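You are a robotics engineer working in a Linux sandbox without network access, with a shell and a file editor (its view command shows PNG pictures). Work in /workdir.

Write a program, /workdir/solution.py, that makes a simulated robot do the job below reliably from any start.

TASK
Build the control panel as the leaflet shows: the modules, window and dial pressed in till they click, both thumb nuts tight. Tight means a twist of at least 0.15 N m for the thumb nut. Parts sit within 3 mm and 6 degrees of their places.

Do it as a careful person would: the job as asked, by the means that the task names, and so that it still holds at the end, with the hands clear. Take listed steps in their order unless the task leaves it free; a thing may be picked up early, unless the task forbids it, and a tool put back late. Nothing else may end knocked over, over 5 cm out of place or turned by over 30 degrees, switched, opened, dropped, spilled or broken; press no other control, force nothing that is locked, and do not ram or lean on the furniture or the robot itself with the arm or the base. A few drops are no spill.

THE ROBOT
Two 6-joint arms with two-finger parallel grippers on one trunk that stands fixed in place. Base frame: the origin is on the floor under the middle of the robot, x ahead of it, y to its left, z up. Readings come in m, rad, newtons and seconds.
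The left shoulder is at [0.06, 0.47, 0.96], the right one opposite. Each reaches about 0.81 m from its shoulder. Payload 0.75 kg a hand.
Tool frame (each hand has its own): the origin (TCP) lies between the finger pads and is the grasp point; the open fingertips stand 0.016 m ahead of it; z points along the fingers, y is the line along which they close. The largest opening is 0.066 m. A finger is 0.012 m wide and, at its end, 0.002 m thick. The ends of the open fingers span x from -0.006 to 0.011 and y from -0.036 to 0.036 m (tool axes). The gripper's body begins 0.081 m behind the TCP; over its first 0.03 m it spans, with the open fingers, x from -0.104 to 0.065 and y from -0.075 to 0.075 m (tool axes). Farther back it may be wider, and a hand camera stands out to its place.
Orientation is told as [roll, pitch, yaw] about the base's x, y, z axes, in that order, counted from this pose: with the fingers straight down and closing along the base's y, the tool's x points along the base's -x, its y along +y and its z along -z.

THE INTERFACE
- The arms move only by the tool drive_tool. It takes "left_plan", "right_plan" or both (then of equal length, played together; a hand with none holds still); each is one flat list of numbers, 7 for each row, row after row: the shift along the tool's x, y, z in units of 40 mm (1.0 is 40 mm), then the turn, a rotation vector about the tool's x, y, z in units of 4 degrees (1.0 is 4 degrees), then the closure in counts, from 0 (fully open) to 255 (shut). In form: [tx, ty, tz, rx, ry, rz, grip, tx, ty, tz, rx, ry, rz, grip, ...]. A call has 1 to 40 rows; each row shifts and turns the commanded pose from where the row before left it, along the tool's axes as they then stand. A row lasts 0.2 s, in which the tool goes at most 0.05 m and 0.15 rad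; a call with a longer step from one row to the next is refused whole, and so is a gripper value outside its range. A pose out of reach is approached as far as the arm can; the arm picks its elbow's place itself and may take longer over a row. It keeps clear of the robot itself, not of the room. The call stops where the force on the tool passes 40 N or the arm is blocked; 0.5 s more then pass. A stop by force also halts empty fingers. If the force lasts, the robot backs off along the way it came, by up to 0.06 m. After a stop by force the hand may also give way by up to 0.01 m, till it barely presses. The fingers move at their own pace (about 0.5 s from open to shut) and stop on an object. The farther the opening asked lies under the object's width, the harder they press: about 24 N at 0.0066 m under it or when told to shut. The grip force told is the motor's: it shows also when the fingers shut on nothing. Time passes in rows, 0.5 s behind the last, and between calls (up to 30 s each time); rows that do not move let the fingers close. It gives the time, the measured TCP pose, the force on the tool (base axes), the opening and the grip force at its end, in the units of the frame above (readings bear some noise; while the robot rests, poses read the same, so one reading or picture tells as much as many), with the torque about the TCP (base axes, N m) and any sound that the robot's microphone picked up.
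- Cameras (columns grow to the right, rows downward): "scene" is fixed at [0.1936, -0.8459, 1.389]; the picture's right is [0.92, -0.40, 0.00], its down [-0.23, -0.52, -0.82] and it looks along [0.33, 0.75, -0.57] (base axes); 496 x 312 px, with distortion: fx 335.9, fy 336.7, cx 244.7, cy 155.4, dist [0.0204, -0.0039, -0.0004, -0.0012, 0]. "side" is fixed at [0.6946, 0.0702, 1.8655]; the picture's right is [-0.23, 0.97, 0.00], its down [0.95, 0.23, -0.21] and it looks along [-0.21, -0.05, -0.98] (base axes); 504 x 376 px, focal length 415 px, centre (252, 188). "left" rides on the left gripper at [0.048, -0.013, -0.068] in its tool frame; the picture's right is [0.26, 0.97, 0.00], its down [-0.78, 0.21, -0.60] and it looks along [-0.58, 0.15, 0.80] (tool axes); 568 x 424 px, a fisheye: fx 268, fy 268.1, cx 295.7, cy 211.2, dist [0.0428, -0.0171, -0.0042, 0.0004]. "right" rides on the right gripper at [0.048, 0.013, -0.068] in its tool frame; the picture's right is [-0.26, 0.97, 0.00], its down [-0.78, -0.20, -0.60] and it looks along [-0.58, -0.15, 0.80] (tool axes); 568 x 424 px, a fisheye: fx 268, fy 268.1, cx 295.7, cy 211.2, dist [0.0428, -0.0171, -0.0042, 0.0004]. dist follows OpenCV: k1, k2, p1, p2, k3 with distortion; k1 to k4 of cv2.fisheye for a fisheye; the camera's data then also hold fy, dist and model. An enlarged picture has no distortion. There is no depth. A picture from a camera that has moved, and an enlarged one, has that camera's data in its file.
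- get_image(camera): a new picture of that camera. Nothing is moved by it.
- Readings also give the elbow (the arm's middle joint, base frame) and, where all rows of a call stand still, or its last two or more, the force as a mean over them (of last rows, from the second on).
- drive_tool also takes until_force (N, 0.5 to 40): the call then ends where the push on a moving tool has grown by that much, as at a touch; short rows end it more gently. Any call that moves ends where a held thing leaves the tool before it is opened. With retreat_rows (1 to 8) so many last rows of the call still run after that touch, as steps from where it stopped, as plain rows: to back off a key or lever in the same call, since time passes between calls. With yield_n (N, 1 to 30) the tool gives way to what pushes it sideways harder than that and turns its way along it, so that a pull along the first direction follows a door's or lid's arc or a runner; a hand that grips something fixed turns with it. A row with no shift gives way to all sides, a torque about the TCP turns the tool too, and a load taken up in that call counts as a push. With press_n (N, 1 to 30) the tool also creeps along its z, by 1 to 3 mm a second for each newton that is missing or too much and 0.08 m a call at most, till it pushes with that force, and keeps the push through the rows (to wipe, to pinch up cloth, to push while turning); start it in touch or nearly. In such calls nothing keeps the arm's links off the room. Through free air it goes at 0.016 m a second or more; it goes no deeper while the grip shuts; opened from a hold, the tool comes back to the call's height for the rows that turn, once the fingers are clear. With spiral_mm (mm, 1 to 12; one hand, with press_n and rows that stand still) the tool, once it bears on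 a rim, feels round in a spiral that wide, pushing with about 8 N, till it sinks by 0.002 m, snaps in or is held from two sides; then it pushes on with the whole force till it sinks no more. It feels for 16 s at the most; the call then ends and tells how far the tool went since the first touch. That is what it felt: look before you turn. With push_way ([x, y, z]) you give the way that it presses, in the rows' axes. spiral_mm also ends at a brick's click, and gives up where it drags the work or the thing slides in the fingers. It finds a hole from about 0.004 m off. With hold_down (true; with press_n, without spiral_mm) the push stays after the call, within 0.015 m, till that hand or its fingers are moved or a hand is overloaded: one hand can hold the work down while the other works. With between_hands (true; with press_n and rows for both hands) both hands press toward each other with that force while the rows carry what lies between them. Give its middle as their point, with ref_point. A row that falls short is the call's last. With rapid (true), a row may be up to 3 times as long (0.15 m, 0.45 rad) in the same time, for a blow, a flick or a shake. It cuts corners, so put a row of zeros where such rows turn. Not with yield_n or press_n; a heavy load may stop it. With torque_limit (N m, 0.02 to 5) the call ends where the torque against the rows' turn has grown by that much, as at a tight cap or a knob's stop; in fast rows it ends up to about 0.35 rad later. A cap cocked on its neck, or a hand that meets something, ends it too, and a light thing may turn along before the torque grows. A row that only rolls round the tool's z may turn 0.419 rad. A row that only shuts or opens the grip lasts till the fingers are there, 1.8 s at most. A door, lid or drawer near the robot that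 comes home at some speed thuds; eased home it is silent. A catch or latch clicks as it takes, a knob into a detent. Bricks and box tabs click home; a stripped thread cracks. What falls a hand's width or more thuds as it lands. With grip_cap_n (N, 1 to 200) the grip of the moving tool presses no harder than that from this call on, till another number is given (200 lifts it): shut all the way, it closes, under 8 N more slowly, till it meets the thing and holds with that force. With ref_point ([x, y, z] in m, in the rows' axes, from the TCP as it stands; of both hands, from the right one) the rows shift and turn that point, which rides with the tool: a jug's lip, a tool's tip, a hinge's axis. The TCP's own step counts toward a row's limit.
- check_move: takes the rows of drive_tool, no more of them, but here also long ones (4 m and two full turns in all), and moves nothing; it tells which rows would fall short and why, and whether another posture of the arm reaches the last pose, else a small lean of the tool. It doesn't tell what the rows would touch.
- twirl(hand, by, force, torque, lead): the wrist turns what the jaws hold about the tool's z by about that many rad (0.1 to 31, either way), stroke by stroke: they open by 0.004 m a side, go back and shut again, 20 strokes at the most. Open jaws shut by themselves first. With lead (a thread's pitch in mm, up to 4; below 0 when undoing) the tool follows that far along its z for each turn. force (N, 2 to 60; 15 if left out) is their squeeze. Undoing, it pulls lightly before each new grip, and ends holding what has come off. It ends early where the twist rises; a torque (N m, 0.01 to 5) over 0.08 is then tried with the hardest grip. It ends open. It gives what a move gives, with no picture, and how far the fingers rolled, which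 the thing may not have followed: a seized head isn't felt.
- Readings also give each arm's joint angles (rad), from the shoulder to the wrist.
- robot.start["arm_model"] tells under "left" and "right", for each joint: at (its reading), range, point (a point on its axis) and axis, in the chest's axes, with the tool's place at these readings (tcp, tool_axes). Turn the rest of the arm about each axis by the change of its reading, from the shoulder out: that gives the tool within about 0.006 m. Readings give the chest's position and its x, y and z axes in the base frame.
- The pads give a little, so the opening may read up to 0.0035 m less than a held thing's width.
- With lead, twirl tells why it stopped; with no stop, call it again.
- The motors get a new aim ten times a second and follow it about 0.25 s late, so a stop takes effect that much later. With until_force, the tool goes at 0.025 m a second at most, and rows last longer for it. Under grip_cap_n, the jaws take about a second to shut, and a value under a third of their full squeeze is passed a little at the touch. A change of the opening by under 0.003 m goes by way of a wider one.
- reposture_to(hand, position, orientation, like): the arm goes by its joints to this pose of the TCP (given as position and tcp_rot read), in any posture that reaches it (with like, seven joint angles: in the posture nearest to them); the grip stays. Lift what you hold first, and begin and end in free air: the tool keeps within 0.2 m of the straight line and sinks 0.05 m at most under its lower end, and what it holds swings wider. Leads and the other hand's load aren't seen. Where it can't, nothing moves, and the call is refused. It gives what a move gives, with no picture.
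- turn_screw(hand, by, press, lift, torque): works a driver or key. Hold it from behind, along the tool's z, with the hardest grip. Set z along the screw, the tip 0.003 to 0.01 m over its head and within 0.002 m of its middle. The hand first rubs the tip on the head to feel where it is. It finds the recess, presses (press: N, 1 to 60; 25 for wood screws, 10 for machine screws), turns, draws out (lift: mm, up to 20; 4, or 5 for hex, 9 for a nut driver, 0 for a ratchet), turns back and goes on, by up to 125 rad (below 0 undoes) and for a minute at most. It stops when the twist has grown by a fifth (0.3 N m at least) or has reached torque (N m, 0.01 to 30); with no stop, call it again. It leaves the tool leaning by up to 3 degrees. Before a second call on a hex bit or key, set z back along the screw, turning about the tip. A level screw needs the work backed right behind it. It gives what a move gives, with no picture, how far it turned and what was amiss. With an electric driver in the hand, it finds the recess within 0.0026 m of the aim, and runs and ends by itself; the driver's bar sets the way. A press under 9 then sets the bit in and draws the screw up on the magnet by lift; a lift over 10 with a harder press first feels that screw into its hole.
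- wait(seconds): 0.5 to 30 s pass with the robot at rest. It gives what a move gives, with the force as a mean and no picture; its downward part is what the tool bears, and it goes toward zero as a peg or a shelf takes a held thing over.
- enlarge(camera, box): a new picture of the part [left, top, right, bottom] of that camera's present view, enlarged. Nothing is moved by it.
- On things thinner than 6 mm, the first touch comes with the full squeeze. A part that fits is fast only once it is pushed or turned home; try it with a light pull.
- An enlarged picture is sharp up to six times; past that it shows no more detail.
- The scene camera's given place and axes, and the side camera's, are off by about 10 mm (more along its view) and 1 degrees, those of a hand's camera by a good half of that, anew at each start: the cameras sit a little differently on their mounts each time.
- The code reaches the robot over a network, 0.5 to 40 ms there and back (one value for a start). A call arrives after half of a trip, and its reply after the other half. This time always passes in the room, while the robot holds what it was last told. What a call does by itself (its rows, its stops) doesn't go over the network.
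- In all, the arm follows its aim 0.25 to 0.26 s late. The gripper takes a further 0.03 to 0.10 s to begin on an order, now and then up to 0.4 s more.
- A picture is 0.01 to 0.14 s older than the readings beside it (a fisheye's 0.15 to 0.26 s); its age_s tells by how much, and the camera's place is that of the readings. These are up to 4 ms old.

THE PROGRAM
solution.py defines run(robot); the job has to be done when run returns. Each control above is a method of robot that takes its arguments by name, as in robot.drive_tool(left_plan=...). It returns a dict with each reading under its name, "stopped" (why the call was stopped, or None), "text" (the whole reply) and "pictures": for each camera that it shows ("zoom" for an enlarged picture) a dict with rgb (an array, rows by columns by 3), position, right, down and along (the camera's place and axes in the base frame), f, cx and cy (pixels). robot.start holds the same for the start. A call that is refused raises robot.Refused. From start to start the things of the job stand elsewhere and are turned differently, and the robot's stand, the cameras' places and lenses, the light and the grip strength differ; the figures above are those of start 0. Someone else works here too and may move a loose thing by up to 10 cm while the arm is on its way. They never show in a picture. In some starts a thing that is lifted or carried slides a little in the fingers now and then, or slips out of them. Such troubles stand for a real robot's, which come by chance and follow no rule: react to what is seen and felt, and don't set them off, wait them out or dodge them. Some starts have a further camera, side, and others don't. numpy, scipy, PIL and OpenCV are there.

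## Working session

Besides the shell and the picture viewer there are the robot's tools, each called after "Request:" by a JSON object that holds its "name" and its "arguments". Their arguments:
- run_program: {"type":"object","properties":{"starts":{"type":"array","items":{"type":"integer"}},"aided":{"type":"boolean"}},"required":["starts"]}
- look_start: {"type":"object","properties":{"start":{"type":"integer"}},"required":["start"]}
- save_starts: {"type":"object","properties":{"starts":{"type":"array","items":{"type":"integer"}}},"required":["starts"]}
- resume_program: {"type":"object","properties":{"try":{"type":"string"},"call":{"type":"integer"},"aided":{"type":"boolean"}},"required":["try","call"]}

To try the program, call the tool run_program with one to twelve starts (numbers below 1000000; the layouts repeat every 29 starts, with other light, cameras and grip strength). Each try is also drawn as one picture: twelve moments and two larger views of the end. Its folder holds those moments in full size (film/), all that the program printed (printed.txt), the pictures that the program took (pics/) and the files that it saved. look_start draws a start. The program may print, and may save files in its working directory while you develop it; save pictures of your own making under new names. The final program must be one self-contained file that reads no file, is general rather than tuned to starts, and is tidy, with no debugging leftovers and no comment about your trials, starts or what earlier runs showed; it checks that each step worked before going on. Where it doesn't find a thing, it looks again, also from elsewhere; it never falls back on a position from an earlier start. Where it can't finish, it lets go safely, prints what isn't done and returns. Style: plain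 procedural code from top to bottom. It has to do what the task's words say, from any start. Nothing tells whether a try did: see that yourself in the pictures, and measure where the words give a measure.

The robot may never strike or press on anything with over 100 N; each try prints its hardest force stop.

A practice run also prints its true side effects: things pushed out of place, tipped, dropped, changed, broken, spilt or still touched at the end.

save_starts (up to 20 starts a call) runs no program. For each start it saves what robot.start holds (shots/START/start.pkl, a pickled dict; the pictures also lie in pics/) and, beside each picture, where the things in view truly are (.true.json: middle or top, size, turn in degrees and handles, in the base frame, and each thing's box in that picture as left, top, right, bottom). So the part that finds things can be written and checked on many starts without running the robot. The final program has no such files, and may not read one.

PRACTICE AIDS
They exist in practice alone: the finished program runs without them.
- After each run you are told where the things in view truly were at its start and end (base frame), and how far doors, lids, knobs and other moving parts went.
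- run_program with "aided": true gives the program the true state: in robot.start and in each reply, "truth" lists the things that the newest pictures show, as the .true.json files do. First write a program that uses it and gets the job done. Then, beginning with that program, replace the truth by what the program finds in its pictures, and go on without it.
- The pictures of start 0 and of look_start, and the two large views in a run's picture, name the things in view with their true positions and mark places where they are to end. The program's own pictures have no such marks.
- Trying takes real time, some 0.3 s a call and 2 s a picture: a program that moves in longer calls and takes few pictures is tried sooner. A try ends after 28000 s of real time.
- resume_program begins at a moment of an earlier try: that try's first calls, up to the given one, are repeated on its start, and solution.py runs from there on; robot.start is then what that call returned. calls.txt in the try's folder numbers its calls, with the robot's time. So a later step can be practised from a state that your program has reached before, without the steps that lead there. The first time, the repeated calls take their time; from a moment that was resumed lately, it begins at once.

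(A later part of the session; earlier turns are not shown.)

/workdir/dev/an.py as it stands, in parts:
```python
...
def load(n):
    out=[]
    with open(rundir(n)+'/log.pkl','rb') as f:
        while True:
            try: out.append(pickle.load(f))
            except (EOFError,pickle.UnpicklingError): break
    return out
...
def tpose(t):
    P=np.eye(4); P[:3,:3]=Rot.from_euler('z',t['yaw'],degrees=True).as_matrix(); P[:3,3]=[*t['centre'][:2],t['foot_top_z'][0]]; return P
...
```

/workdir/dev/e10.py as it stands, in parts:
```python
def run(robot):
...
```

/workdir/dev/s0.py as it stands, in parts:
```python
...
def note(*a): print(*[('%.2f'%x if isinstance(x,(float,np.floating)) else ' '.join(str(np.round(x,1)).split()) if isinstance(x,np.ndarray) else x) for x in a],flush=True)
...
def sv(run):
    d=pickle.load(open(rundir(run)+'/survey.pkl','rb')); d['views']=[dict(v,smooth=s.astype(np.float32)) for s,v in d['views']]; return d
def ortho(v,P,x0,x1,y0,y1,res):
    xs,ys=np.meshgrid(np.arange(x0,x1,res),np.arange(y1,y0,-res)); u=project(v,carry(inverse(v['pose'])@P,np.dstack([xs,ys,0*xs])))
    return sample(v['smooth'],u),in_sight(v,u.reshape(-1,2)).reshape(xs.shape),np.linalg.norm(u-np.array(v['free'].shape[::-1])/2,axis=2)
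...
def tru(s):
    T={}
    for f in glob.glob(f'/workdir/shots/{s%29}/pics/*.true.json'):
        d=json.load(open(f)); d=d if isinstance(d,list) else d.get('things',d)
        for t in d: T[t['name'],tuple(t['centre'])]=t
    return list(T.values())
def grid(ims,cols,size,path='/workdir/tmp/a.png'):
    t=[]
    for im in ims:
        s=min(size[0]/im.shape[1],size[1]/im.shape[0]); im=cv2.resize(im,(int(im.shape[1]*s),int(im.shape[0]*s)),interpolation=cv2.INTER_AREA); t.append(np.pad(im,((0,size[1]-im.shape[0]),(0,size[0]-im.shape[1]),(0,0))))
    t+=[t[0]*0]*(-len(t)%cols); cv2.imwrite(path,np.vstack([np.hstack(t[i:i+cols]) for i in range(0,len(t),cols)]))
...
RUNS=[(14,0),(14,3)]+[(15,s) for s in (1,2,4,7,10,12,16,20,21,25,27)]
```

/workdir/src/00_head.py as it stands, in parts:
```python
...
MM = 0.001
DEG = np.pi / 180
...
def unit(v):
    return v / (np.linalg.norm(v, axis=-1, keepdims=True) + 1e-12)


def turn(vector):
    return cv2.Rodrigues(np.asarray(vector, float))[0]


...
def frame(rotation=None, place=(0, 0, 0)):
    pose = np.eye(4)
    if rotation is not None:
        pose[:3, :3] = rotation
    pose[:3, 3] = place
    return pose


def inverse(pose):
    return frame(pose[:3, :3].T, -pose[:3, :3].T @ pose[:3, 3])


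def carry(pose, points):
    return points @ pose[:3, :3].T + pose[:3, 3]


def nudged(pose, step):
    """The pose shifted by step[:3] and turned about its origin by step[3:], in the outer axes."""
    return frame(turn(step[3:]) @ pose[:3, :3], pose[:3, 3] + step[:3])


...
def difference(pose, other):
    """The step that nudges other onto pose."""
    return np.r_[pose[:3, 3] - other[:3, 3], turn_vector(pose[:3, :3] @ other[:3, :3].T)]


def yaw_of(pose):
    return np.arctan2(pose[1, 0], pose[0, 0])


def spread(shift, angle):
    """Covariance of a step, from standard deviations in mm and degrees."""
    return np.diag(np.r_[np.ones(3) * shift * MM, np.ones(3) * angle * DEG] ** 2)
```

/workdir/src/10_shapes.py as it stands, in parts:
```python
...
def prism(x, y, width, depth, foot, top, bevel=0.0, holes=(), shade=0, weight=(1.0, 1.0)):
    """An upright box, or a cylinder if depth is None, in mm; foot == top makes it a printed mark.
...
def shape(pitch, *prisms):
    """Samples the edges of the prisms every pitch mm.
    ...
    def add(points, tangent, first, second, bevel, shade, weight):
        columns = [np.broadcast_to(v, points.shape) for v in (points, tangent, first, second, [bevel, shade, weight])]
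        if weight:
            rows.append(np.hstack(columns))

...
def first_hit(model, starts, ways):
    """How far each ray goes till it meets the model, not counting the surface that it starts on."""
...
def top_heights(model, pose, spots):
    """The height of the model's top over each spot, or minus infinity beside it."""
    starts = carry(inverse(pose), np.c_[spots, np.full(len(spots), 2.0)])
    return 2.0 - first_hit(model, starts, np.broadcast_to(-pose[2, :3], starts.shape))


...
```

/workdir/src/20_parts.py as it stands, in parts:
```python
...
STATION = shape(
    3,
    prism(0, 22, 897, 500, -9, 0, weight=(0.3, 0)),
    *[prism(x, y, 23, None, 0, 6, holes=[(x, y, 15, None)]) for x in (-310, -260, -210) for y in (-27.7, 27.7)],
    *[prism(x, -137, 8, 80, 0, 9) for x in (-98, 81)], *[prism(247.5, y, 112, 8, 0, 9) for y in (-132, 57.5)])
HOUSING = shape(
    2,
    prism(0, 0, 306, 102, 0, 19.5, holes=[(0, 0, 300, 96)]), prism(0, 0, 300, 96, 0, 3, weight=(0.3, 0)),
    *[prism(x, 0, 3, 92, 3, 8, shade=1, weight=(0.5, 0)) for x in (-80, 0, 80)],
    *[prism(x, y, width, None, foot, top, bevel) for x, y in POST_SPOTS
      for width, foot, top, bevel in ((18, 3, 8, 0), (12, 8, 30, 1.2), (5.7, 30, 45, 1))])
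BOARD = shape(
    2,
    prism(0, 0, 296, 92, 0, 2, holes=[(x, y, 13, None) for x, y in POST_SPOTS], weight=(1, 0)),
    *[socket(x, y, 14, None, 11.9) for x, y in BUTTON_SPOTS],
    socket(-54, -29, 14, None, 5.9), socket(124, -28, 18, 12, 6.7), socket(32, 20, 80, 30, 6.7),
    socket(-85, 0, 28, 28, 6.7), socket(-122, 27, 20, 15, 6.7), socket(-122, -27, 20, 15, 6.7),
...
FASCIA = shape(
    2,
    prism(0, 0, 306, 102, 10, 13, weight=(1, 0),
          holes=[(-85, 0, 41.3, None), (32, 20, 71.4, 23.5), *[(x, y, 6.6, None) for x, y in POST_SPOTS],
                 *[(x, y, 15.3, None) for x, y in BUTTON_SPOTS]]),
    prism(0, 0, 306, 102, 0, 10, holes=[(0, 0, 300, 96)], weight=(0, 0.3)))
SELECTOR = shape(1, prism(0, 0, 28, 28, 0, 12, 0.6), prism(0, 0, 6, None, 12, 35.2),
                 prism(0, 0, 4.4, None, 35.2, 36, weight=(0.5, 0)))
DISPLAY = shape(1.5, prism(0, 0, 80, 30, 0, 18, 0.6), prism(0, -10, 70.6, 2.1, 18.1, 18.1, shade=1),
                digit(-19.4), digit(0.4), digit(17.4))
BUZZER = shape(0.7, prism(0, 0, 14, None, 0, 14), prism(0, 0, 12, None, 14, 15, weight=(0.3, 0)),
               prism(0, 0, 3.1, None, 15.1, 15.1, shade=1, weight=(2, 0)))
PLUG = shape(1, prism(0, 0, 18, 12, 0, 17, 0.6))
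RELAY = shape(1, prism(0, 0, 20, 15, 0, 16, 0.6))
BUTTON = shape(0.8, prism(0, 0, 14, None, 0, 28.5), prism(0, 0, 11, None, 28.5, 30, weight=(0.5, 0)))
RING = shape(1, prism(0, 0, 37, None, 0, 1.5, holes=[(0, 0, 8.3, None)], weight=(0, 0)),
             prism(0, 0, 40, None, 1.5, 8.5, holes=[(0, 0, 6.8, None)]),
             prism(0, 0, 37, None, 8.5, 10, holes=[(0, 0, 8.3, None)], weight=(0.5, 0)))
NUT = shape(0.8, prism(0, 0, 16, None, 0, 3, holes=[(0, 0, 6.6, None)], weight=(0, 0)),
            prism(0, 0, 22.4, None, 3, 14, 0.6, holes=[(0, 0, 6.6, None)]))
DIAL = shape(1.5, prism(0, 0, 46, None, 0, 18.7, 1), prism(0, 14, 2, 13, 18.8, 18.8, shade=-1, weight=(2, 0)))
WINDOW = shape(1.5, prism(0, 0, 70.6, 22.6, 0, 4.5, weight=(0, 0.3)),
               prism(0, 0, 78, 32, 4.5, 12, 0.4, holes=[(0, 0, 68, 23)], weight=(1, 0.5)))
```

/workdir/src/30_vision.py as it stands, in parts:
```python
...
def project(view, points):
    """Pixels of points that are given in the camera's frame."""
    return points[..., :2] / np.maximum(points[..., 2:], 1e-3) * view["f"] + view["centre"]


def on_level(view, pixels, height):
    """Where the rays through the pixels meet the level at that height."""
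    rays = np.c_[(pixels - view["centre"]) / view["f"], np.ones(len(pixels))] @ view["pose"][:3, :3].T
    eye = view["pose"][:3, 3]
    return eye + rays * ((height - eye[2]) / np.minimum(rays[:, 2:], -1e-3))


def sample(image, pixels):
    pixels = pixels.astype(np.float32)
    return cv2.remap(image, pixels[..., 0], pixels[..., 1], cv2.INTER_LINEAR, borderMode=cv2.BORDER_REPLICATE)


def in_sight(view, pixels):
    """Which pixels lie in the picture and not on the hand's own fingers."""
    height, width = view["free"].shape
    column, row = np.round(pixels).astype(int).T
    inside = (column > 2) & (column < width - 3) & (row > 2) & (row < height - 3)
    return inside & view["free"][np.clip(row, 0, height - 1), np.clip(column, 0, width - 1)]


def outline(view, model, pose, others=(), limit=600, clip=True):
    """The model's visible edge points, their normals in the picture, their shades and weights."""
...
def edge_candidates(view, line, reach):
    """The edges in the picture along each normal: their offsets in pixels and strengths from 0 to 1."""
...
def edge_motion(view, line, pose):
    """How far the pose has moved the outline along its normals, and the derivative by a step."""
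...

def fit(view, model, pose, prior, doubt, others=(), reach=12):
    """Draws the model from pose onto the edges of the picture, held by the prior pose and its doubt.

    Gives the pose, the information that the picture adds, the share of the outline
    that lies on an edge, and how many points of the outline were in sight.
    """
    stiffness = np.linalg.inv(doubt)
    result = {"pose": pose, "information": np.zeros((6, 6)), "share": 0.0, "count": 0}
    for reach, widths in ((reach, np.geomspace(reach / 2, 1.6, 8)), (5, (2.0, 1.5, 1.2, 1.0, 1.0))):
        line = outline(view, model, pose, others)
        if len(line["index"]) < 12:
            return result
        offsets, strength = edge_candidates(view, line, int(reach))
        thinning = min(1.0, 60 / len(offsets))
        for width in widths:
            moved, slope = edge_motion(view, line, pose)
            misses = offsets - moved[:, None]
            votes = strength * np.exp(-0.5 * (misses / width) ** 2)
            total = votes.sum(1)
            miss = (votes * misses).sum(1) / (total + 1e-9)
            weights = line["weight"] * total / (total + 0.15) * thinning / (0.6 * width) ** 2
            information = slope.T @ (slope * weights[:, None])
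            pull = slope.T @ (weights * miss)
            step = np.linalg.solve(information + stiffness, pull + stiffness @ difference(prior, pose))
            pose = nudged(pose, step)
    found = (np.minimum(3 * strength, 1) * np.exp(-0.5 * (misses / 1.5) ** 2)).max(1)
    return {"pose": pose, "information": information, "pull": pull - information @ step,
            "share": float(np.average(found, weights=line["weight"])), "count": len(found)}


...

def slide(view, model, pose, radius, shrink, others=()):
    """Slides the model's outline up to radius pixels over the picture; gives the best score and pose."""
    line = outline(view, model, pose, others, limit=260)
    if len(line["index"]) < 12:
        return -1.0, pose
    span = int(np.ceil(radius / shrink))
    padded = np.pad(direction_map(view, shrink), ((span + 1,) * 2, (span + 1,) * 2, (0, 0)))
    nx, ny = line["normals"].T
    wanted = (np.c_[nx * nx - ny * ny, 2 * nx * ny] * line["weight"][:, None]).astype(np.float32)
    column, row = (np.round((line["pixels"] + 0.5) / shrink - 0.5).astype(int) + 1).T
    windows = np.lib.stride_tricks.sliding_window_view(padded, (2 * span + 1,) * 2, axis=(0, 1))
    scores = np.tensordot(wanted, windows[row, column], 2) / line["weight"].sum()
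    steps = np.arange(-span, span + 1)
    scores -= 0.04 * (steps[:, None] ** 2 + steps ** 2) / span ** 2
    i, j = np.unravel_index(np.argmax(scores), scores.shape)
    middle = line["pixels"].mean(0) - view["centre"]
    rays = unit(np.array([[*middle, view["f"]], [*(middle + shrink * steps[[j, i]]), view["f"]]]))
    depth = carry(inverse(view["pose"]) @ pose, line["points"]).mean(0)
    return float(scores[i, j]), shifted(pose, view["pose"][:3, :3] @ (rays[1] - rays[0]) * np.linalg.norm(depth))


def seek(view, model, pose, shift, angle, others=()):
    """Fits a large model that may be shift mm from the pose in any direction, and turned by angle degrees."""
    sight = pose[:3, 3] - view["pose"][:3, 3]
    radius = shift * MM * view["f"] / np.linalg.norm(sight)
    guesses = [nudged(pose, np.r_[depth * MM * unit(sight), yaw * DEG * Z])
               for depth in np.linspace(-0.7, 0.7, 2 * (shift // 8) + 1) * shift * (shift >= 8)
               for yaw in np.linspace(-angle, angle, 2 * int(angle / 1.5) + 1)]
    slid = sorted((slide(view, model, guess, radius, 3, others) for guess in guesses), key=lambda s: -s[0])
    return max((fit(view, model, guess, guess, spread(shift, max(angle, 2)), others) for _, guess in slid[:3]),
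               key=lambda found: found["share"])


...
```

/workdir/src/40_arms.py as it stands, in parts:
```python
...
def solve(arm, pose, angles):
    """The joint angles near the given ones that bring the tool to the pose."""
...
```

```bash
cd /workdir && cat >> src/20_parts.py <<'E'
LEAFLET = shape(20, prism(0, 150, 440, 300, -4, 0))
LEAFLET_STAND = frame(turn(60 * DEG * X), np.array([-30, 116, 0]) * MM)


def kind(model, folds, colour, ups=(Z,)):
    """A kind of thing. It looks the same in so many turns about its z, or in all if folds is 0.

    colour bounds its redness, blueness and lightness as logarithms against the mat's;
    ups are its axes that may point upward while it lies about.
    """
    return {"model": model, "folds": folds, "colour": np.reshape(colour, (3, 2)), "ups": ups}


PALE_GREY = (-0.04, 0.04, 0.035, 0.12, -1.0, 1.0)
KINDS = {
    "station": kind(STATION, 1, (-0.05, 0.05, -0.05, 0.05, -1.0, 1.0)),
    "housing": kind(HOUSING, 2, (-0.12, 0.04, 0.04, 0.2, -2.5, -0.1)),
    "board": kind(BOARD, 1, (-2.0, -0.15, -1.0, -0.06, -2.0, 0.5)),
    "fascia": kind(FASCIA, 1, (0.0, 0.06, -0.03, 0.05, -0.2, 1.0)),
    "selector": kind(SELECTOR, 4, (0.225, 0.6, -0.7, -0.05, -1.8, 0.3), (Z, X)),
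    "display": kind(DISPLAY, 1, (-0.25, 0.04, 0.04, 0.25, -3.5, 0.0), (Z, Y)),
    "buzzer": kind(BUZZER, 0, (-0.14, 0.07, -0.01, 0.15, -3.5, -0.15), (Z, X)),
    "coding plug": kind(PLUG, 2, (0.35, 0.85, -2.0, -0.17, -1.8, 0.6), (Z, X, Y)),
    "relay": kind(RELAY, 2, (-2.0, -0.04, 0.22, 1.2, -2.0, 0.6), (Z, X, Y)),
    "grey button": kind(BUTTON, 0, PALE_GREY, (Z, X)),
    "green button": kind(BUTTON, 0, (-2.0, -0.3, -1.2, -0.18, -1.5, 0.8), (Z, X)),
    "red button": kind(BUTTON, 0, (0.35, 2.0, -0.28, 0.15, -2.5, 0.4), (Z, X)),
    "light ring": kind(RING, 0, (-0.16, -0.04, 0.05, 0.16, -0.7, 1.0)),
    "thumb nut": kind(NUT, 0, (0.0, 0.09, -0.05, 0.05, -1.5, 1.0), (Z, X)),
    "dial": kind(DIAL, 0, PALE_GREY),
    "window": kind(WINDOW, 2, (-0.25, 0.06, -0.08, 0.2, -3.5, -0.9)),
}
E
cat > src/35_finding.py <<'E'


# ---------------------------------------------------------------- finding things

def ground(station, spots):
    """The height of the mat, or of the table beside it."""
    x, y = np.moveaxis((spots[..., :2] - station[:2, 3]) @ station[:2, :2], -1, 0)
    low = STATION["corners"][0]
    return station[2, 3] + low[2] * ((np.abs(x) > -low[0]) | (y < low[1]))


def pixels_of(view, points):
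    return project(view, carry(inverse(view["pose"]), points))


def has_colour(view, colours, bounds):
    """How well the colours lie within the bounds, from 0 to 1."""
    red, green, blue = np.moveaxis(np.log(colours + 6) - view["white"], -1, 0)
    shades = np.stack([red - green, blue - green, green], -1)
    outside = np.maximum(bounds[:, 0] - shades, shades - bounds[:, 1]) / [0.03, 0.03, 0.3]
    return np.clip(0.5 - outside.max(-1), 0, 1)


def upward(axis):
    """The least turn that brings the axis upright."""
    about = np.cross(axis, Z) + 1e-9 * X
    return turn(about / np.linalg.norm(about) * np.arccos(np.clip(axis[2], -1, 1)))


def resting(model, rotation, spot, height):
    """The pose of a model so turned, with its middle over the spot and its lowest point at the height."""
    return frame(rotation, [*(spot[:2] - rotation[:2] @ model["middle"]), height - (model["skin"] @ rotation[2]).min()])


def level_maps(views, bounds, spots, heights):
    """The edges' doubled directions and the colour's match, as the views show them at these heights."""
    total, count = np.zeros((*heights.shape, 3), np.float32), np.full(heights.shape, 1e-6, np.float32)
    for view in views:
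        pixels = pixels_of(view, np.dstack([spots, heights]))
        image = cv2.GaussianBlur(sample(view["smooth"], pixels), (0, 0), 0.5)
        seen = in_sight(view, pixels.reshape(-1, 2)).reshape(heights.shape)
        total += np.dstack([directions(image, view["noise"]), has_colour(view, image, bounds)]) * seen[..., None]
        count += seen
    return total / count[..., None]


def scan(views, kind, station, yaws=None):
    """The poses at which the kind's outline and colour, seen from above, best match the views."""
    model = kind["model"]
    cell = (2 if model["radius"] > 0.1 else 1) * MM
    corners = np.vstack([on_level(view, np.array([[0, 0], [0, 1], [1, 0], [1, 1]]) * view["free"].shape[::-1],
                                  station[2, 3]) for view in views])[:, :2]
    corners = corners.clip(station[:2, 3] - [0.35, 0.7], station[:2, 3] + [0.35, 0.7])
    spots = np.dstack(np.meshgrid(*[np.arange(low, high + 0.01, cell) for low, high in zip(corners.min(0), corners.max(0))]))
    floor = ground(station, spots)
    half = int(model["radius"] / cell) + 5
    window = np.dstack(np.meshgrid(*[np.arange(-half, half + 1) * cell] * 2))
    found = []
    for up in kind["ups"]:
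        pose = resting(model, upward(up), np.zeros(2), model["corners"][0, 2])
        above = {"pose": frame(np.diag([1, -1, -1]), 5 * Z), "f": 5 / cell, "centre": 0}
        line = outline(above, model, pose, clip=False)
        level = np.median(carry(pose, line["points"])[:, 2])
        places, wanted = line["pixels"] @ [1, -1j], (line["normals"] @ [1, -1j]) ** 2 * line["weight"] / line["weight"].sum()
        inside = np.isfinite(top_heights(model, pose, window.reshape(-1, 2))).reshape(window.shape[:2])
        border = ndimage.binary_dilation(inside, iterations=4) & ~inside
        patch = (0.4 * inside / inside.sum() - 0.15 * border / border.sum()).astype(np.float32)
        maps = cv2.split(level_maps(views, kind["colour"], spots, floor + level))
        folds = kind["folds"] if up[2] else 2 - (model is SELECTOR)
        turns = np.arange(0, 2 * np.pi / folds, 2.2 * cell / model["radius"]) if folds else np.zeros(1)
        best, best_yaw = np.full(floor.shape, -1, np.float32), np.zeros(floor.shape)
        for yaw in turns if yaws is None else yaws:
            turned, kernel = np.round(places * np.exp(1j * yaw)), np.zeros(patch.shape, np.complex64)
            np.add.at(kernel, (half + turned.imag.astype(int), half + turned.real.astype(int)), wanted * np.exp(2j * yaw))
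            kernels = kernel.real, kernel.imag, cv2.warpAffine(
                patch, cv2.getRotationMatrix2D((half, half), -yaw / DEG, 1), patch.shape)
            score = sum(cv2.filter2D(image, -1, k.copy(), borderType=cv2.BORDER_CONSTANT) for image, k in zip(maps, kernels))
            best_yaw[score > best] = yaw
            best = np.maximum(best, score)
        for i, j in np.argwhere((best == ndimage.maximum_filter(best, 11)) & (best > 0.25)):
            rotation = turn(Z * best_yaw[i, j]) @ pose[:3, :3]
            found.append((best[i, j] + 0.05 * up[2], resting(model, rotation, spots[i, j], floor[i, j] + model["corners"][0, 2])))
    return sorted(found, key=lambda f: -f[0])


def colour_share(view, kind, pose):
    """How much of the thing's side that faces the camera has its colour."""
    model = kind["model"]
    eye = carry(inverse(pose), view["pose"][:3, 3])
    ways = unit(model["middle"] + 0.7 * (model["skin"] - model["middle"]) - eye)
    lengths = first_hit(model, np.broadcast_to(eye, ways.shape), ways)
    pixels = pixels_of(view, carry(pose, eye + ways[np.isfinite(lengths)]))
    pixels = pixels[in_sight(view, pixels)]
    return has_colour(view, sample(view["smooth"], pixels[None]), kind["colour"]).mean() if len(pixels) else 0.0
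E
python3 - <<'E'
s=open('/workdir/src/30_vision.py').read()
a=s.index("def fit("); b=s.index("def slide(")
s=s[:a]+'''def fit(views, model, pose, doubt, others=(), reach=12, prior=None):
    """Draws the model from pose onto the edges of the pictures, held to the prior pose as its doubt says.

    Gives the pose, the information that the pictures add, the share of the outline
    that lies on an edge, and the views that show enough of it.
    """
    stiffness, prior = np.linalg.inv(doubt), pose if prior is None else prior
    for reach, widths in ((reach, np.geomspace(reach / 2, 1.6, 8)), (5, (2.0, 1.5, 1.2, 1.0, 1.0))):
        lines = [(view, outline(view, model, pose, others)) for view in views]
        lines = [(view, line, *edge_candidates(view, line, int(reach))) for view, line in lines if len(line["index"]) > 12]
        if not lines:
            return {"pose": pose, "information": np.zeros((6, 6)), "share": 0.0, "views": []}
        for width in widths:
            information, pull, found = np.zeros((6, 6)), stiffness @ difference(prior, pose), []
            for view, line, offsets, strength in lines:
                moved, slope = edge_motion(view, line, pose)
                misses = offsets - moved[:, None]
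                votes = strength * np.exp(-0.5 * (misses / width) ** 2)
                total = votes.sum(1)
                weights = line["weight"] / (total + 0.15) * min(1.0, 60 / len(offsets)) / (0.6 * width) ** 2
                information += slope.T @ (slope * (weights * total)[:, None])
                pull += slope.T @ (weights * (votes * misses).sum(1))
                found.append((np.minimum(3 * strength, 1) * np.exp(-0.5 * (misses / 1.5) ** 2)).max(1))
            pose = nudged(pose, np.linalg.solve(information + stiffness, pull))
    share = np.average(np.concatenate(found), weights=np.concatenate([line[1]["weight"] for line in lines]))
    return {"pose": pose, "information": information, "share": share, "views": [line[0] for line in lines]}


def directions(image, noise):
    """The direction of the edge at each pixel as a doubled angle, weighted by its clearness."""
    dx, dy = (cv2.Sobel(image, cv2.CV_32F, *order, scale=1 / 8) for order in ((1, 0), (0, 1)))
    xx, yy, xy, light = (v @ np.full(3, 1 / 3, np.float32) for v in (dx * dx, dy * dy, dx * dy, image))
    doubled = np.dstack([xx - yy, 2 * xy]) / (xx + yy + (noise + 0.03 * light) ** 2)[..., None]
    return cv2.GaussianBlur(doubled, (0, 0), 0.7)


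def direction_map(view, shrink):
    if shrink not in view["maps"]:
        image = cv2.resize(view["smooth"], None, fx=1 / shrink, fy=1 / shrink, interpolation=cv2.INTER_AREA)
        free = cv2.resize(view["free"].astype(np.float32), image.shape[1::-1], interpolation=cv2.INTER_AREA)
        view["maps"][shrink] = directions(image, view["noise"]) * free[..., None]
    return view["maps"][shrink]


'''+s[b:]
s=s.replace("fit(view, model, guess, guess, spread(shift, max(angle, 2)), others)","fit([view], model, guess, spread(shift, max(angle, 2)), others)")
open('/workdir/src/30_vision.py','w').write(s)
E
cd dev && cat > s5.py <<'E'
from s0 import *
import time
NAMES={'grey push button':'grey button','green push button':'green button','red push button':'red button','display module':'display','selector switch':'selector','panel housing':'housing','circuit board':'board'}
def prep(r):
    d=sv(r); TT=tru(r[1]); T={t['name']:t for t in TT}; H=tpose(T['panel housing']); B=tpose(T['circuit board'])
    if r[1]==1: H=frame(turn(-Z*np.pi/2),[.557,-.035,.749])
    W=frame(turn(Z*yaw_of(d['board'])),[*d['board'][:2,3],B[2,3]])@inverse(B); K=W@H; row=[]
    for v in d['views']:
        im,ok,_=ortho(v,K,-.44,.44,-.22,.11,.004); ok[:, 70:150]=False
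        c=np.log(im[ok]+6); row.append(np.median(c[c[:,1]>np.percentile(c[:,1],30)],0))
    nl=2*sum(d['board'][1,3]+np.arange(-.45,.5,.18)>0)
    for i,v in enumerate(d['views']): v['white']=(np.median([c-c[1] for c in (row[:nl] if i<nl else row[nl:])],0)+np.log(np.percentile(v['smooth'][...,1],70)+6)).astype(np.float32)
    return d,K,[(NAMES.get(t['name'],t['name']),carry(W,np.array(t['centre'])),t) for t in TT]
if __name__=='__main__':
  for r in RUNS:
    d,K,T=prep(r); V=d['views']; K0=frame(turn(-Z*np.pi/2),d['board'][:3,3]+[.137,0,-.009]); t=time.time()
    for n in ('station','housing','fascia'):
        f=scan(V,KINDS[n],K0,np.arange(-100,-80,.5)*DEG if n=='station' else None); P=f[0][1]
        ref=K[:3,3] if n=='station' else [p for m,p,_ in T if m==n][0]
        if n=='station': K0=P
        print(r[1],n,np.round([x[0] for x in f[:3]],2),((P[:3,3]-ref)[:2]*1e3).round(),round(yaw_of(P)/DEG),end=' | ')
    print('%.1f'%(time.time()-t))
E
python3 s5.py
```

```text
0 station [0.69 0.51 0.5 ] [5. 0.] -90 | 0 housing [1.01 0.71 0.69] [ 5. -2.] 90 | 0 fascia [1.11 0.8  0.8 ] [ 1. -2.] 0 | 13.1
3 station [0.69 0.51 0.49] [ 4. -3.] -89 | 3 housing [0.99 0.69 0.69] [ 4. -1.] 90 | 3 fascia [0.93 0.72 0.63] [ 5. -0.] 2 | 13.9
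1 station [0.76 0.53 0.52] [ 3. -1.] -89 | 1 housing [1.02 0.69 0.68] [ 3. -1.] 90 | 1 fascia [1.21 0.8  0.79] [ 0. -1.] -90 | 13.7
2 station [0.75 0.53 0.52] [3. 1.] -90 | 2 housing [0.98 0.66 0.64] [3. 1.] 89 | 2 fascia [1.1  0.62 0.61] [5. 2.] 49 | 14.8
4 station [0.8  0.57 0.55] [3. 1.] -92 | 4 housing [1.02 0.69 0.68] [ 3. -1.] 89 | 4 fascia [1.14 0.79 0.65] [ 0. -1.] 168 | 14.5
7 station [0.69 0.5  0.48] [5. 1.] -87 | 7 housing [1.03 0.72 0.71] [5. 1.] 94 | 7 fascia [0.99 0.72 0.72] [5. 1.] 3 | 15.2
10 station [0.68 0.49 0.47] [5. 0.] -89 | 10 housing [1.   0.69 0.68] [5. 0.] 90 | 10 fascia [0.92 0.72 0.67] [5. 1.] 0 | 13.4
12 station [0.8  0.57 0.55] [4. 3.] -86 | 12 housing [1.01 0.73 0.71] [4. 1.] 94 | 12 fascia [1.17 0.76 0.72] [4. 1.] 102 | 13.2
16 station [0.8  0.54 0.54] [5. 2.] -93 | 16 housing [0.96 0.68 0.67] [7. 2.] 87 | 16 fascia [1.01 0.72 0.59] [6. 2.] -28 | 11.5
20 station [0.74 0.54 0.5 ] [5. 3.] -90 | 20 housing [0.95 0.66 0.63] [5. 3.] 90 | 20 fascia [1.12 0.74 0.65] [5. 3.] -75 | 12.0
21 station [0.68 0.49 0.48] [-30.   9.] -90 | 21 housing [0.97 0.72 0.64] [2. 1.] 95 | 21 fascia [0.99 0.71 0.61] [ 3. -1.] 0 | 12.4
25 station [0.82 0.57 0.56] [4. 2.] -87 | 25 housing [1.02 0.69 0.68] [4. 2.] 94 | 25 fascia [0.91 0.61 0.59] [7. 3.] -137 | 16.6
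27 station [0.67 0.49 0.48] [2. 0.] -90 | 27 housing [1.01 0.7  0.7 ] [4. 0.] 90 | 27 fascia [1.   0.67 0.61] [2. 0.] 0 | 14.8
```

```bash
cd /workdir/dev && cat > s6.py <<'E'
from s5 import *
for r in [RUNS[0],RUNS[5],RUNS[7]]:
    d,K,T=prep(r); V=d['views']; print(r,difference(d['board'],np.eye(4))/U,[t['centre'] for n,p,t in T if n in('board','housing')])
    for i,v in enumerate(V):
        o=[]
        for m,P in ((BOARD,d['board']),(HOUSING,K),(STATION,K)):
            if len(outline(v,m,P)['index'])>150:
                f=seek(v,m,P,7,0); o+=[f['share'],difference(f['pose'],P)/U]
            else: o+=['-']
        note(i,*o)
E
python3 s6.py
```

```text
(14, 0) [434.781 -33.462 756.651   0.147   0.258 -89.598] [[0.563, -0.037, 0.771], [0.428, -0.032, 0.767]]
0 0.92 [ 0.2 -0.3 -0.1 0.1 -0.3 0. ] 0.68 [ 7.1 3.1 -10.8 -1.8 -2.6 -1.8] 0.71 [ 3.7 1.5 -3.6 0.2 0.1 -0.3]
1 - 0.73 [ 2. 0.6 -3. -0.6 -2.6 -0.6] 0.79 [ 3.8 -1.5 3.2 -1.6 -3.7 -0.4]
2 0.95 [ 1.8 -0.6 0.7 -0.7 -0.6 0.2] - 0.91 [ 5.4 -0.3 -4.2 0.4 0.6 0.1]
3 - 0.72 [ 1.5 1.6 -9.4 4.5 -0.5 0.1] 0.89 [ 4.1 -1.8 -1.6 0.3 -0.5 -0.1]
4 - - 0.95 [-5.6 0. -0.5 -0.6 -0.1 -0.1]
5 - - 0.89 [ 5.1 -1.6 -4.1 0.9 -0.3 -0.1]
6 0.91 [ 0.3 0.1 0.2 -0. -0.1 0. ] 0.78 [ 0.8 0. -2.2 0.7 -0. 0.3] 0.36 [ 4. 3.7 -3.6 1. 0.5 -0.2]
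7 - 0.71 [ 0.4 -0.8 -3.2 -0.2 -1.3 -0.1] 0.36 [12. -1.4 11.5 0.5 0.9 -1.5]
8 0.97 [-1.7 -0.6 0.5 0.1 0.5 0.2] - 0.34 [ 1.5 0.4 -2.8 -0.8 -1.9 0.1]
9 - 0.74 [ 2.1 1.5 -6.5 0.6 -0.5 -0.4] 0.22 [ 4.5 -1. -15.4 -1.9 -0.4 0.5]
10 - - 0.60 [-0.3 -0.8 0.9 -0.3 -3. 0.1]
11 - - 0.56 [-0.1 -2.3 -4.1 -1. -0.6 0. ]
(15, 7) [403.757 -14.819 756.113  -0.078   0.145 -86.724] [[0.541, -0.021, 0.771], [0.406, -0.021, 0.767]]
0 0.93 [ 1.3 -0.2 -0.4 0.2 -0.7 0. ] 0.79 [ 6.3 3.4 -9.5 -2. -2.6 -1.4] 0.63 [ 4.7 1.8 -5.8 0.3 0.5 -0.2]
1 - 0.68 [ 1.7 1.4 -5.2 -0.6 -3.3 -0.3] 0.88 [ 3.1 -1.5 1.2 -1.3 -1.5 -0.2]
2 0.95 [ 4.9 0. 0.7 -0.4 -0.5 0.3] - 0.87 [ 8.6 0.3 -3.9 0. 1. 0.2]
3 - 0.80 [ 5. 0.4 -12.7 4.1 -0.5 0.6] 0.86 [ 5.7 -1.7 -2.8 0.1 -0.1 -0. ]
4 - - 0.66 [ 1.3 0.8 0. -0. 0. 0. ]
5 - - 0.84 [ 8.5 -1.4 -4.8 0.5 -0.1 0. ]
6 0.91 [-0.2 0.9 0.2 0. -0.3 0.2] 0.88 [ 0.7 0.9 -2.8 0.2 -0.2 0.2] 0.42 [ 2.7 3.6 -3.3 -0.1 -1.3 0.1]
7 - 0.71 [ 0.6 1.2 -4.2 -0.1 -1.6 0. ] 0.28 [-7. -5.5 -6.7 0.5 -2. -1.3]
8 0.96 [-1.1 0.2 0.9 -0.2 0.4 0.2] - 0.32 [ 3.5 0.7 -5.5 0.7 1.5 0. ]
9 - 0.75 [-0.8 -0.2 -2.8 -1.1 -0.2 0.5] 0.28 [ 3.4 4.8 4.1 0.1 1.2 -0.2]
10 - - 0.64 [ 2.3 1.5 1.3 -0.6 -4. 0.2]
11 - - 0.69 [ 4.8 1.5 1.9 1. -0.2 -0. ]
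(15, 12) [ 404.904 -179.02   757.644   -0.062    0.156  -85.574] [[0.537, -0.176, 0.771], [0.402, -0.18, 0.767]]
0 0.96 [ 1.6 -0.2 -0.5 -0.2 -0.9 0.4] - 0.88 [ 4.1 1.1 -4.5 0.6 0.2 0.1]
1 - 0.73 [ 1.9 1.5 -6.4 2. -0.2 0.6] 0.91 [ 2.8 1.1 -0.8 -0. -0.5 -0. ]
2 - - 0.94 [ 2.5 1. -1.9 0.6 -1.2 -0.1]
3 - - 0.84 [ 3.3 1.9 -4.1 0.7 -0.2 0.1]
4 0.93 [ 0.3 0.2 -0.1 -0.1 -0.4 0. ] 0.84 [ 1.6 1. -2.4 -0.7 -1.1 -0.6] 0.52 [ 3.3 2.6 3. 0. -2.1 0.1]
5 - 0.71 [-0. 2. -0. -0.1 -0.7 -0.1] 0.88 [ 1.2 2.3 2.5 -0.6 -1.7 -0.3]
6 0.92 [-0.7 0.4 -0.2 0.1 -0.4 0.1] 0.89 [-0.1 1. -1.5 0.4 -0.2 0.3] 0.75 [ 1.9 7.5 -4.5 -0.1 -0.7 0. ]
7 0.95 [-0.7 0.9 -2.5 -0.7 0.2 0.1] 0.77 [ 1.3 2.7 -3.4 0.3 0.7 0. ] 0.53 [ 8.5 5. -12.7 -4.9 0.6 -2.2]
8 0.95 [-0.5 1.1 0.8 -0.2 0.1 -0. ] - 0.80 [ 2.4 2.6 -6.8 -1.1 -1.2 0.1]
9 - 0.78 [ 2.3 4.6 -2.8 0.8 -0.3 -0.3] 0.66 [ 1.1 1.7 5.3 0.9 -0.6 0.2]
10 - - 0.94 [ 3.9 2.6 0.6 -0.6 -3.2 0. ]
11 - - 0.54 [-3.5 1.7 -1.4 -0.3 0.5 0. ]
```

```bash
cd /workdir && cat >> src/35_finding.py <<'E'


def identify(views, kind, guess, others):
    """Fits a guess in all views that show it. Gives how convincing it is, and its pose."""
    model = kind["model"]
    middle = carry(guess, model["middle"][None])
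    results = []
    for view in views:
        if in_sight(view, pixels_of(view, middle))[0]:
            pose = slide(view, model, guess, 0.005 * view["f"] / np.linalg.norm(middle - view["pose"][:3, 3]), 1, others)[1]
            found = fit([view], model, pose, spread(2, 8), others, 8)
            if found["views"]:
                results.append((found["share"] + 0.6 * colour_share(view, kind, found["pose"]), found["pose"]))
    if not results:
        return 0.0, guess
    return np.mean([score for score, _ in results]), max(results, key=lambda r: r[0])[1]
E
cd dev && cat > s7.py <<'E'
from s5 import *
from multiprocessing import Pool
N={'grey button':4,'relay':2,'thumb nut':2}
def one(r):
    d,K,T=prep(r); V=d['views']; K0=frame(turn(-Z*np.pi/2),d['board'][:3,3]+[.137,0,-.009]); t=time.time()
    K=scan(V,KINDS['station'],K0,np.arange(-100,-80,.5)*DEG)[0][1]
    big=[(BOARD,d['board']),(LEAFLET,K@LEAFLET_STAND)]+[(KINDS[n]['model'],scan(V,KINDS[n],K)[0][1]) for n in ('housing','fascia')]
    out=[]
    for n in list(KINDS)[4:]:
        k=KINDS[n]; C=sorted([c for v in V for c in scan([v],k,K)],key=lambda c:-c[0]); keep=[]
        for s,P in C:
            p=carry(P,k['model']['middle'])
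            if any(np.all(np.abs(carry(inverse(Q),p)-m['corners'].mean(0))[:2]<m['size'][:2]/2) for m,Q in big): continue
            if carry(inverse(K),p)[1]<-.26: continue
            if any(np.linalg.norm((p-q)[:2])<.008 and abs(P[2,2]-Q[2,2])<.5 for _,Q,q in keep): continue
            keep.append((s,P,p))
            if len(keep)>=N.get(n,1)+8: break
        for s,P,p in keep:
            s2,Q=identify(V,k,P,big); dd,m=min((np.linalg.norm((p-q)[:2]),m) for m,q,_ in T)
            out.append((r[1],n,s,s2,m if dd<.014 else '?',carry(inverse(K),p)[:2]*1e3,P[2,2],P))
    print(r,time.time()-t,flush=True); return out
if __name__=='__main__':
    with Pool(2) as p: R=p.map(one,RUNS)
    pickle.dump(R,open('/workdir/tmp/s7.pkl','wb'))
E
timeout 570 python3 s7.py 2>&1 | tail -3; cat > s8.py <<'E'
import pickle,numpy as np
R=pickle.load(open('/workdir/tmp/s7.pkl','rb')); N={'grey button':4,'relay':2,'thumb nut':2}
for n in dict.fromkeys(o[1] for o in R[0]):
    print(n,end=': ')
    for out in R:
        C=sorted([o for o in out if o[1]==n],key=lambda o:-o[2]-o[3]); keep=[]
        for o in C:
            if all(np.linalg.norm(o[5]-k[5])>(40 if n in('display','window') else 18) for k in keep): keep.append(o)
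        k=N.get(n,1); bad=[o for o in keep[:k] if o[4]!=(n if n not in('thumb nut','dial','window') else '?')]
        print('%d:%d/%d%s'%(out[0][0],100*(keep[k-1][2]+keep[k-1][3]),100*(keep[k][2]+keep[k][3]) if len(keep)>k else 0,'!'+bad[0][4] if bad else ''),end=' ')
    print()
E
python3 s8.py
```

```text
(14, 0) 289.77269434928894
(15, 1) 292.6870198249817Traceback (most recent call last):
  File "/workdir/dev/s8.py", line 2, in <module>
    R=pickle.load(open('/workdir/tmp/s7.pkl','rb')); N={'grey button':4,'relay':2,'thumb nut':2}
                  ~~~~^^^^^^^^^^^^^^^^^^^^^^^^^^^^
FileNotFoundError: [Errno 2] No such file or directory: '/workdir/tmp/s7.pkl'
```

```bash
cd /workdir/dev && cat > s9.py <<'E'
from s5 import *
import cProfile,pstats
cv2.setNumThreads(1)
d,K,T=prep(RUNS[0]); V=d['views']
def f():
    for n in list(KINDS)[4:]:
        t=time.time(); c=scan([V[3]],KINDS[n],K); print(n,len(c),'%.2f'%(time.time()-t),end='; ')
cProfile.run('f()','/tmp/p'); pstats.Stats('/tmp/p').sort_stats('tottime').print_stats(8)
for v in V: print(np.ptp(on_level(v,np.array([[0,0],[0,568],[568,0],[568,568]]),.75),axis=0)[:2],end='')
E
python3 s9.py | cut -c1-400
```

```text
selector 86 3.99; display 111 10.62; buzzer 283 0.85; coding plug 241 2.63; relay 180 2.85; grey button 138 1.14; green button 111 1.14; red button 110 1.14; light ring 13 0.12; thumb nut 310 0.95; dial 16 0.11; window 73 3.89; Tue Dec 22 16:54:53 2026    /tmp/p

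         56463 function calls (56455 primitive calls) in 29.438 seconds

   Ordered by: internal time
   List reduced from 199 to 8 due to restriction <8>

   ncalls  tottime  percall  cumtime  percall filename:lineno(function)
     1704   26.863    0.016   26.863    0.016 {filter2D}
       12    0.401    0.033   29.435    2.453 /workdir/src/35_finding.py:47(scan)
     2395    0.297    0.000    0.297    0.000 {method 'reduce' of 'numpy.ufunc' objects}
       23    0.236    0.010    0.535    0.023 /workdir/src/35_finding.py:16(has_colour)
      568    0.223    0.000   27.130    0.048 {built-in method builtins.sum}
       46    0.152    0.003    0.152    0.003 {built-in method scipy.ndimage._nd_image.min_or_max_filter1d}
       92    0.141    0.002    0.141    0.002 /workdir/src/30_vision.py:5(project)
       92    0.131    0.001    0.131    0.001 /workdir/src/00_head.py:39(carry)


[0.491 0.556][0.785 0.67 ][0.442 0.538][0.537 0.588][0.445 0.519][0.462 0.546][0.447 0.552][0.659 0.673][0.44  0.531][0.494 0.576][0.451 0.526][0.466 0.55 ]
```

```bash
cd /workdir && python3 - <<'E'
s=open('src/35_finding.py').read()
a=s.index("def scan("); b=s.index("def colour_share(")
s=s[:a]+'''def field_of(view):
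    """The lower and upper corner of the stretch of bench that the view shows well."""
    half = 0.35 * min(view["free"].shape) / view["f"] * np.linalg.norm(view["target"] - view["pose"][:3, 3])
    return view["target"][:2] + [[-half], [half]]


def templates(model, pose, cell, yaws):
    """The model's outline and patch, seen from above, as kernels for level_maps; one set for each yaw."""
    half = int(model["radius"] / cell) + 5
    line = outline({"pose": frame(np.diag([1, -1, -1]), 5 * Z), "f": 5 / cell, "centre": 0}, model, pose, clip=False)
    places = line["pixels"] @ [1, -1j]
    wanted = (line["normals"] @ [1, -1j]) ** 2 * line["weight"] / line["weight"].sum()
    window = np.dstack(np.meshgrid(*[np.arange(-half, half + 1) * cell] * 2))
    inside = np.isfinite(top_heights(model, pose, window.reshape(-1, 2))).reshape(window.shape[:2])
    border = ndimage.binary_dilation(inside, iterations=4) & ~inside
    patch = (0.4 * inside / inside.sum() - 0.15 * border / border.sum()).astype(np.float32)
    kernels = []
    for yaw in yaws:
        turned, edges = np.round(places * np.exp(1j * yaw)), np.zeros(patch.shape, np.complex64)
        np.add.at(edges, (half + turned.imag.astype(int), half + turned.real.astype(int)), wanted * np.exp(2j * yaw))
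        turning = cv2.getRotationMatrix2D((half, half), -yaw / DEG, 1)
        kernels.append((edges.real.copy(), edges.imag.copy(), cv2.warpAffine(patch, turning, patch.shape)))
    return np.median(carry(pose, line["points"])[:, 2]), kernels


def scan(groups, kind, station, yaws=None):
    """The poses at which the kind's outline and colour best match a group of views, the best first."""
    model, found = kind["model"], []
    cell, foot = np.clip(model["radius"] / 18, MM, 2 * MM), model["corners"][0, 2]
    for up in kind["ups"]:
        folds = kind["folds"] if up[2] else 1 if model is SELECTOR else 2
        turns = np.arange(0, 2 * np.pi / folds, 2.5 * cell / model["radius"]) if folds else np.zeros(1)
        turns = turns if yaws is None else yaws
        level, kernels = templates(model, resting(model, upward(up), np.zeros(2), foot), cell, turns)
        for views in groups:
            corners = np.vstack([field_of(view) for view in views])
            spots = np.dstack(np.meshgrid(*[np.arange(*ends, cell) for ends in zip(corners.min(0), corners.max(0))]))
            floor = ground(station, spots)
            maps = cv2.split(level_maps(views, kind["colour"], spots, floor + level))
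            if cv2.blur(maps[2], (7, 7)).max() < 0.4:
                continue
            best, best_yaw = np.full(floor.shape, -1, np.float32), np.zeros(floor.shape)
            for yaw, kernel in zip(turns, kernels):
                score = sum(cv2.filter2D(m, -1, k, borderType=cv2.BORDER_CONSTANT) for m, k in zip(maps, kernel))
                best_yaw[score > best] = yaw
                best = np.maximum(best, score)
            for i, j in np.argwhere((best == cv2.dilate(best, np.ones((11, 11)))) & (best > 0.35)):
                pose = resting(model, turn(Z * best_yaw[i, j]) @ upward(up), spots[i, j], floor[i, j] + foot)
                found.append((best[i, j] + 0.05 * up[2], pose))
    return sorted(found, key=lambda f: -f[0])


'''+s[b:]
open('src/35_finding.py','w').write(s)
s=open('dev/s5.py').read().replace("    return d,K,[","    for v in d['views']: v['target']=on_level(v,np.array([v['free'].shape[::-1]])/2,.75)[0]\n    return d,K,[").replace("import time","import time; cv2.setNumThreads(1)"); open('dev/s5.py','w').write(s)
s=open('dev/s7.py').read().replace("scan(V,","scan([V],").replace("sorted([c for v in V for c in scan([v],k,K)],key=lambda c:-c[0])","scan([[v] for v in V],k,K)"); open('dev/s7.py','w').write(s)
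E
cd dev; timeout 570 python3 s7.py 2>&1 | tail -3; python3 s8.py
```

```text
(15, 25) 40.865421772003174
(15, 20) 41.38277578353882
(15, 27) 41.33529806137085
selector: 0:234/129 3:224/130 1:235/126 2:238/134 4:230/127 7:239/134 10:232/129 12:241/123 16:236/126 20:157/146 21:234/134 25:229/128 27:243/148 
display: 0:186/175 3:235/186 1:239/219!? 2:203/193!? 4:218/203!? 7:213/185 10:214/195 12:222/189 16:220/151 20:231/189 21:221/194 25:198/138 27:225/202 
buzzer: 0:249/188 3:227/197 1:255/198 2:238/203 4:247/210 7:245/214 10:198/191!? 12:237/198 16:245/195 20:240/181 21:243/204 25:244/204 27:246/221 
coding plug: 0:275/169 3:278/162 1:276/193 2:268/196 4:269/175 7:269/195 10:273/185 12:282/153 16:238/172 20:270/195 21:277/173 25:279/174 27:281/192 
relay: 0:237/164 3:273/144 1:273/135 2:270/163 4:267/146 7:257/188 10:275/152 12:272/165 16:277/181 20:270/191 21:263/157 25:269/160 27:199/191 
grey button: 0:221/205 3:243/195 1:248/193 2:253/191 4:252/207 7:257/172 10:252/173 12:251/239 16:236/187 20:202/192!buzzer 21:252/177 25:227/191 27:255/214 
green button: 0:256/169 3:255/178 1:247/173 2:251/164 4:257/176 7:262/180 10:260/173 12:271/170 16:264/168 20:252/174 21:245/171 25:257/169 27:261/172 
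red button: 0:254/145 3:273/165 1:261/173 2:262/167 4:270/160 7:259/172 10:269/160 12:269/174 16:207/158 20:269/150 21:266/174 25:262/146 27:261/172 
light ring: 0:271/109 3:274/130 1:273/112 2:272/112 4:268/120 7:272/123 10:259/117 12:271/125 16:267/132 20:272/126 21:238/121 25:270/124 27:274/132 
thumb nut: 0:192/175 3:203/176 1:243/177 2:197/174 4:247/175 7:196/194 10:249/173 12:236/211 16:220/177 20:235/176 21:200/176 25:200/182 27:227/176 
dial: 0:257/111 3:229/107 1:233/107 2:232/137 4:231/113 7:219/97 10:237/109 12:264/111 16:226/123 20:245/124 21:264/88 25:235/94 27:237/98 
window: 0:227/153 3:218/96 1:210/187 2:164/116!display 4:150/119!display 7:235/199 10:223/176 12:240/196 16:198/169 20:230/196 21:238/152 25:177/169 27:226/180 
```

```bash
cd /workdir/dev && cat > s10.py <<'E'
from s5 import *
R=pickle.load(open('/workdir/tmp/s7.pkl','rb')); N={'grey button':4,'relay':2,'thumb nut':2}
want={0:[('display',0),('display',1),('thumb nut',1),('thumb nut',2),('window',0),('grey button',3),('grey button',4)],1:[('display',0),('display',1),('window',0)],2:[('display',0),('display',1),('thumb nut',1)],4:[('display',0)],7:[('thumb nut',1),('thumb nut',2)],10:[('buzzer',0),('buzzer',1)],20:[('selector',0),('grey button',3),('grey button',4)],27:[('relay',1),('buzzer',1)],12:[('grey button',4),('thumb nut',2)],16:[('red button',0),('window',0)],25:[('display',0)]}
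ims=[]
for r,out in zip(RUNS,R):
    if r[1] not in want: continue
    d,K,T=prep(r)
    for n,i in want[r[1]]:
        C=sorted([o for o in out if o[1]==n],key=lambda o:-o[2]-o[3]); keep=[]
        for o in C:
            if all(np.linalg.norm(o[5]-k[5])>(40 if n in('display','window') else 18) for k in keep): keep.append(o)
        o=keep[i]; m=KINDS[n]['model']; P=o[7]; c=carry(P,m['middle']); v=min(d['views'],key=lambda v:np.linalg.norm(v['target']-c))
        u=pixels_of(v,c); w=int((m['radius']+.008)*v['f']/np.linalg.norm(c-v['pose'][:3,3]))*2
        im=cv2.resize((255*(cv2.getRectSubPix(v['smooth'],(w,w),tuple(map(float,u)))/255)**.7).astype(np.uint8)[...,::-1],(190,190),interpolation=cv2.INTER_CUBIC)
        for p in outline(v,m,P)['pixels'][::2]: cv2.circle(im,tuple(((p-u)*190/w+95).astype(int).tolist()),0,(255,0,255))
        cv2.putText(im,'%d %s %d %d'%(r[1],n[:7],o[2]*100,o[3]*100),(2,12),0,.45,(0,255,255)); ims.append(im)
grid(ims,7,(190,190))
E
python3 s10.py
```

```text
(no output)
```

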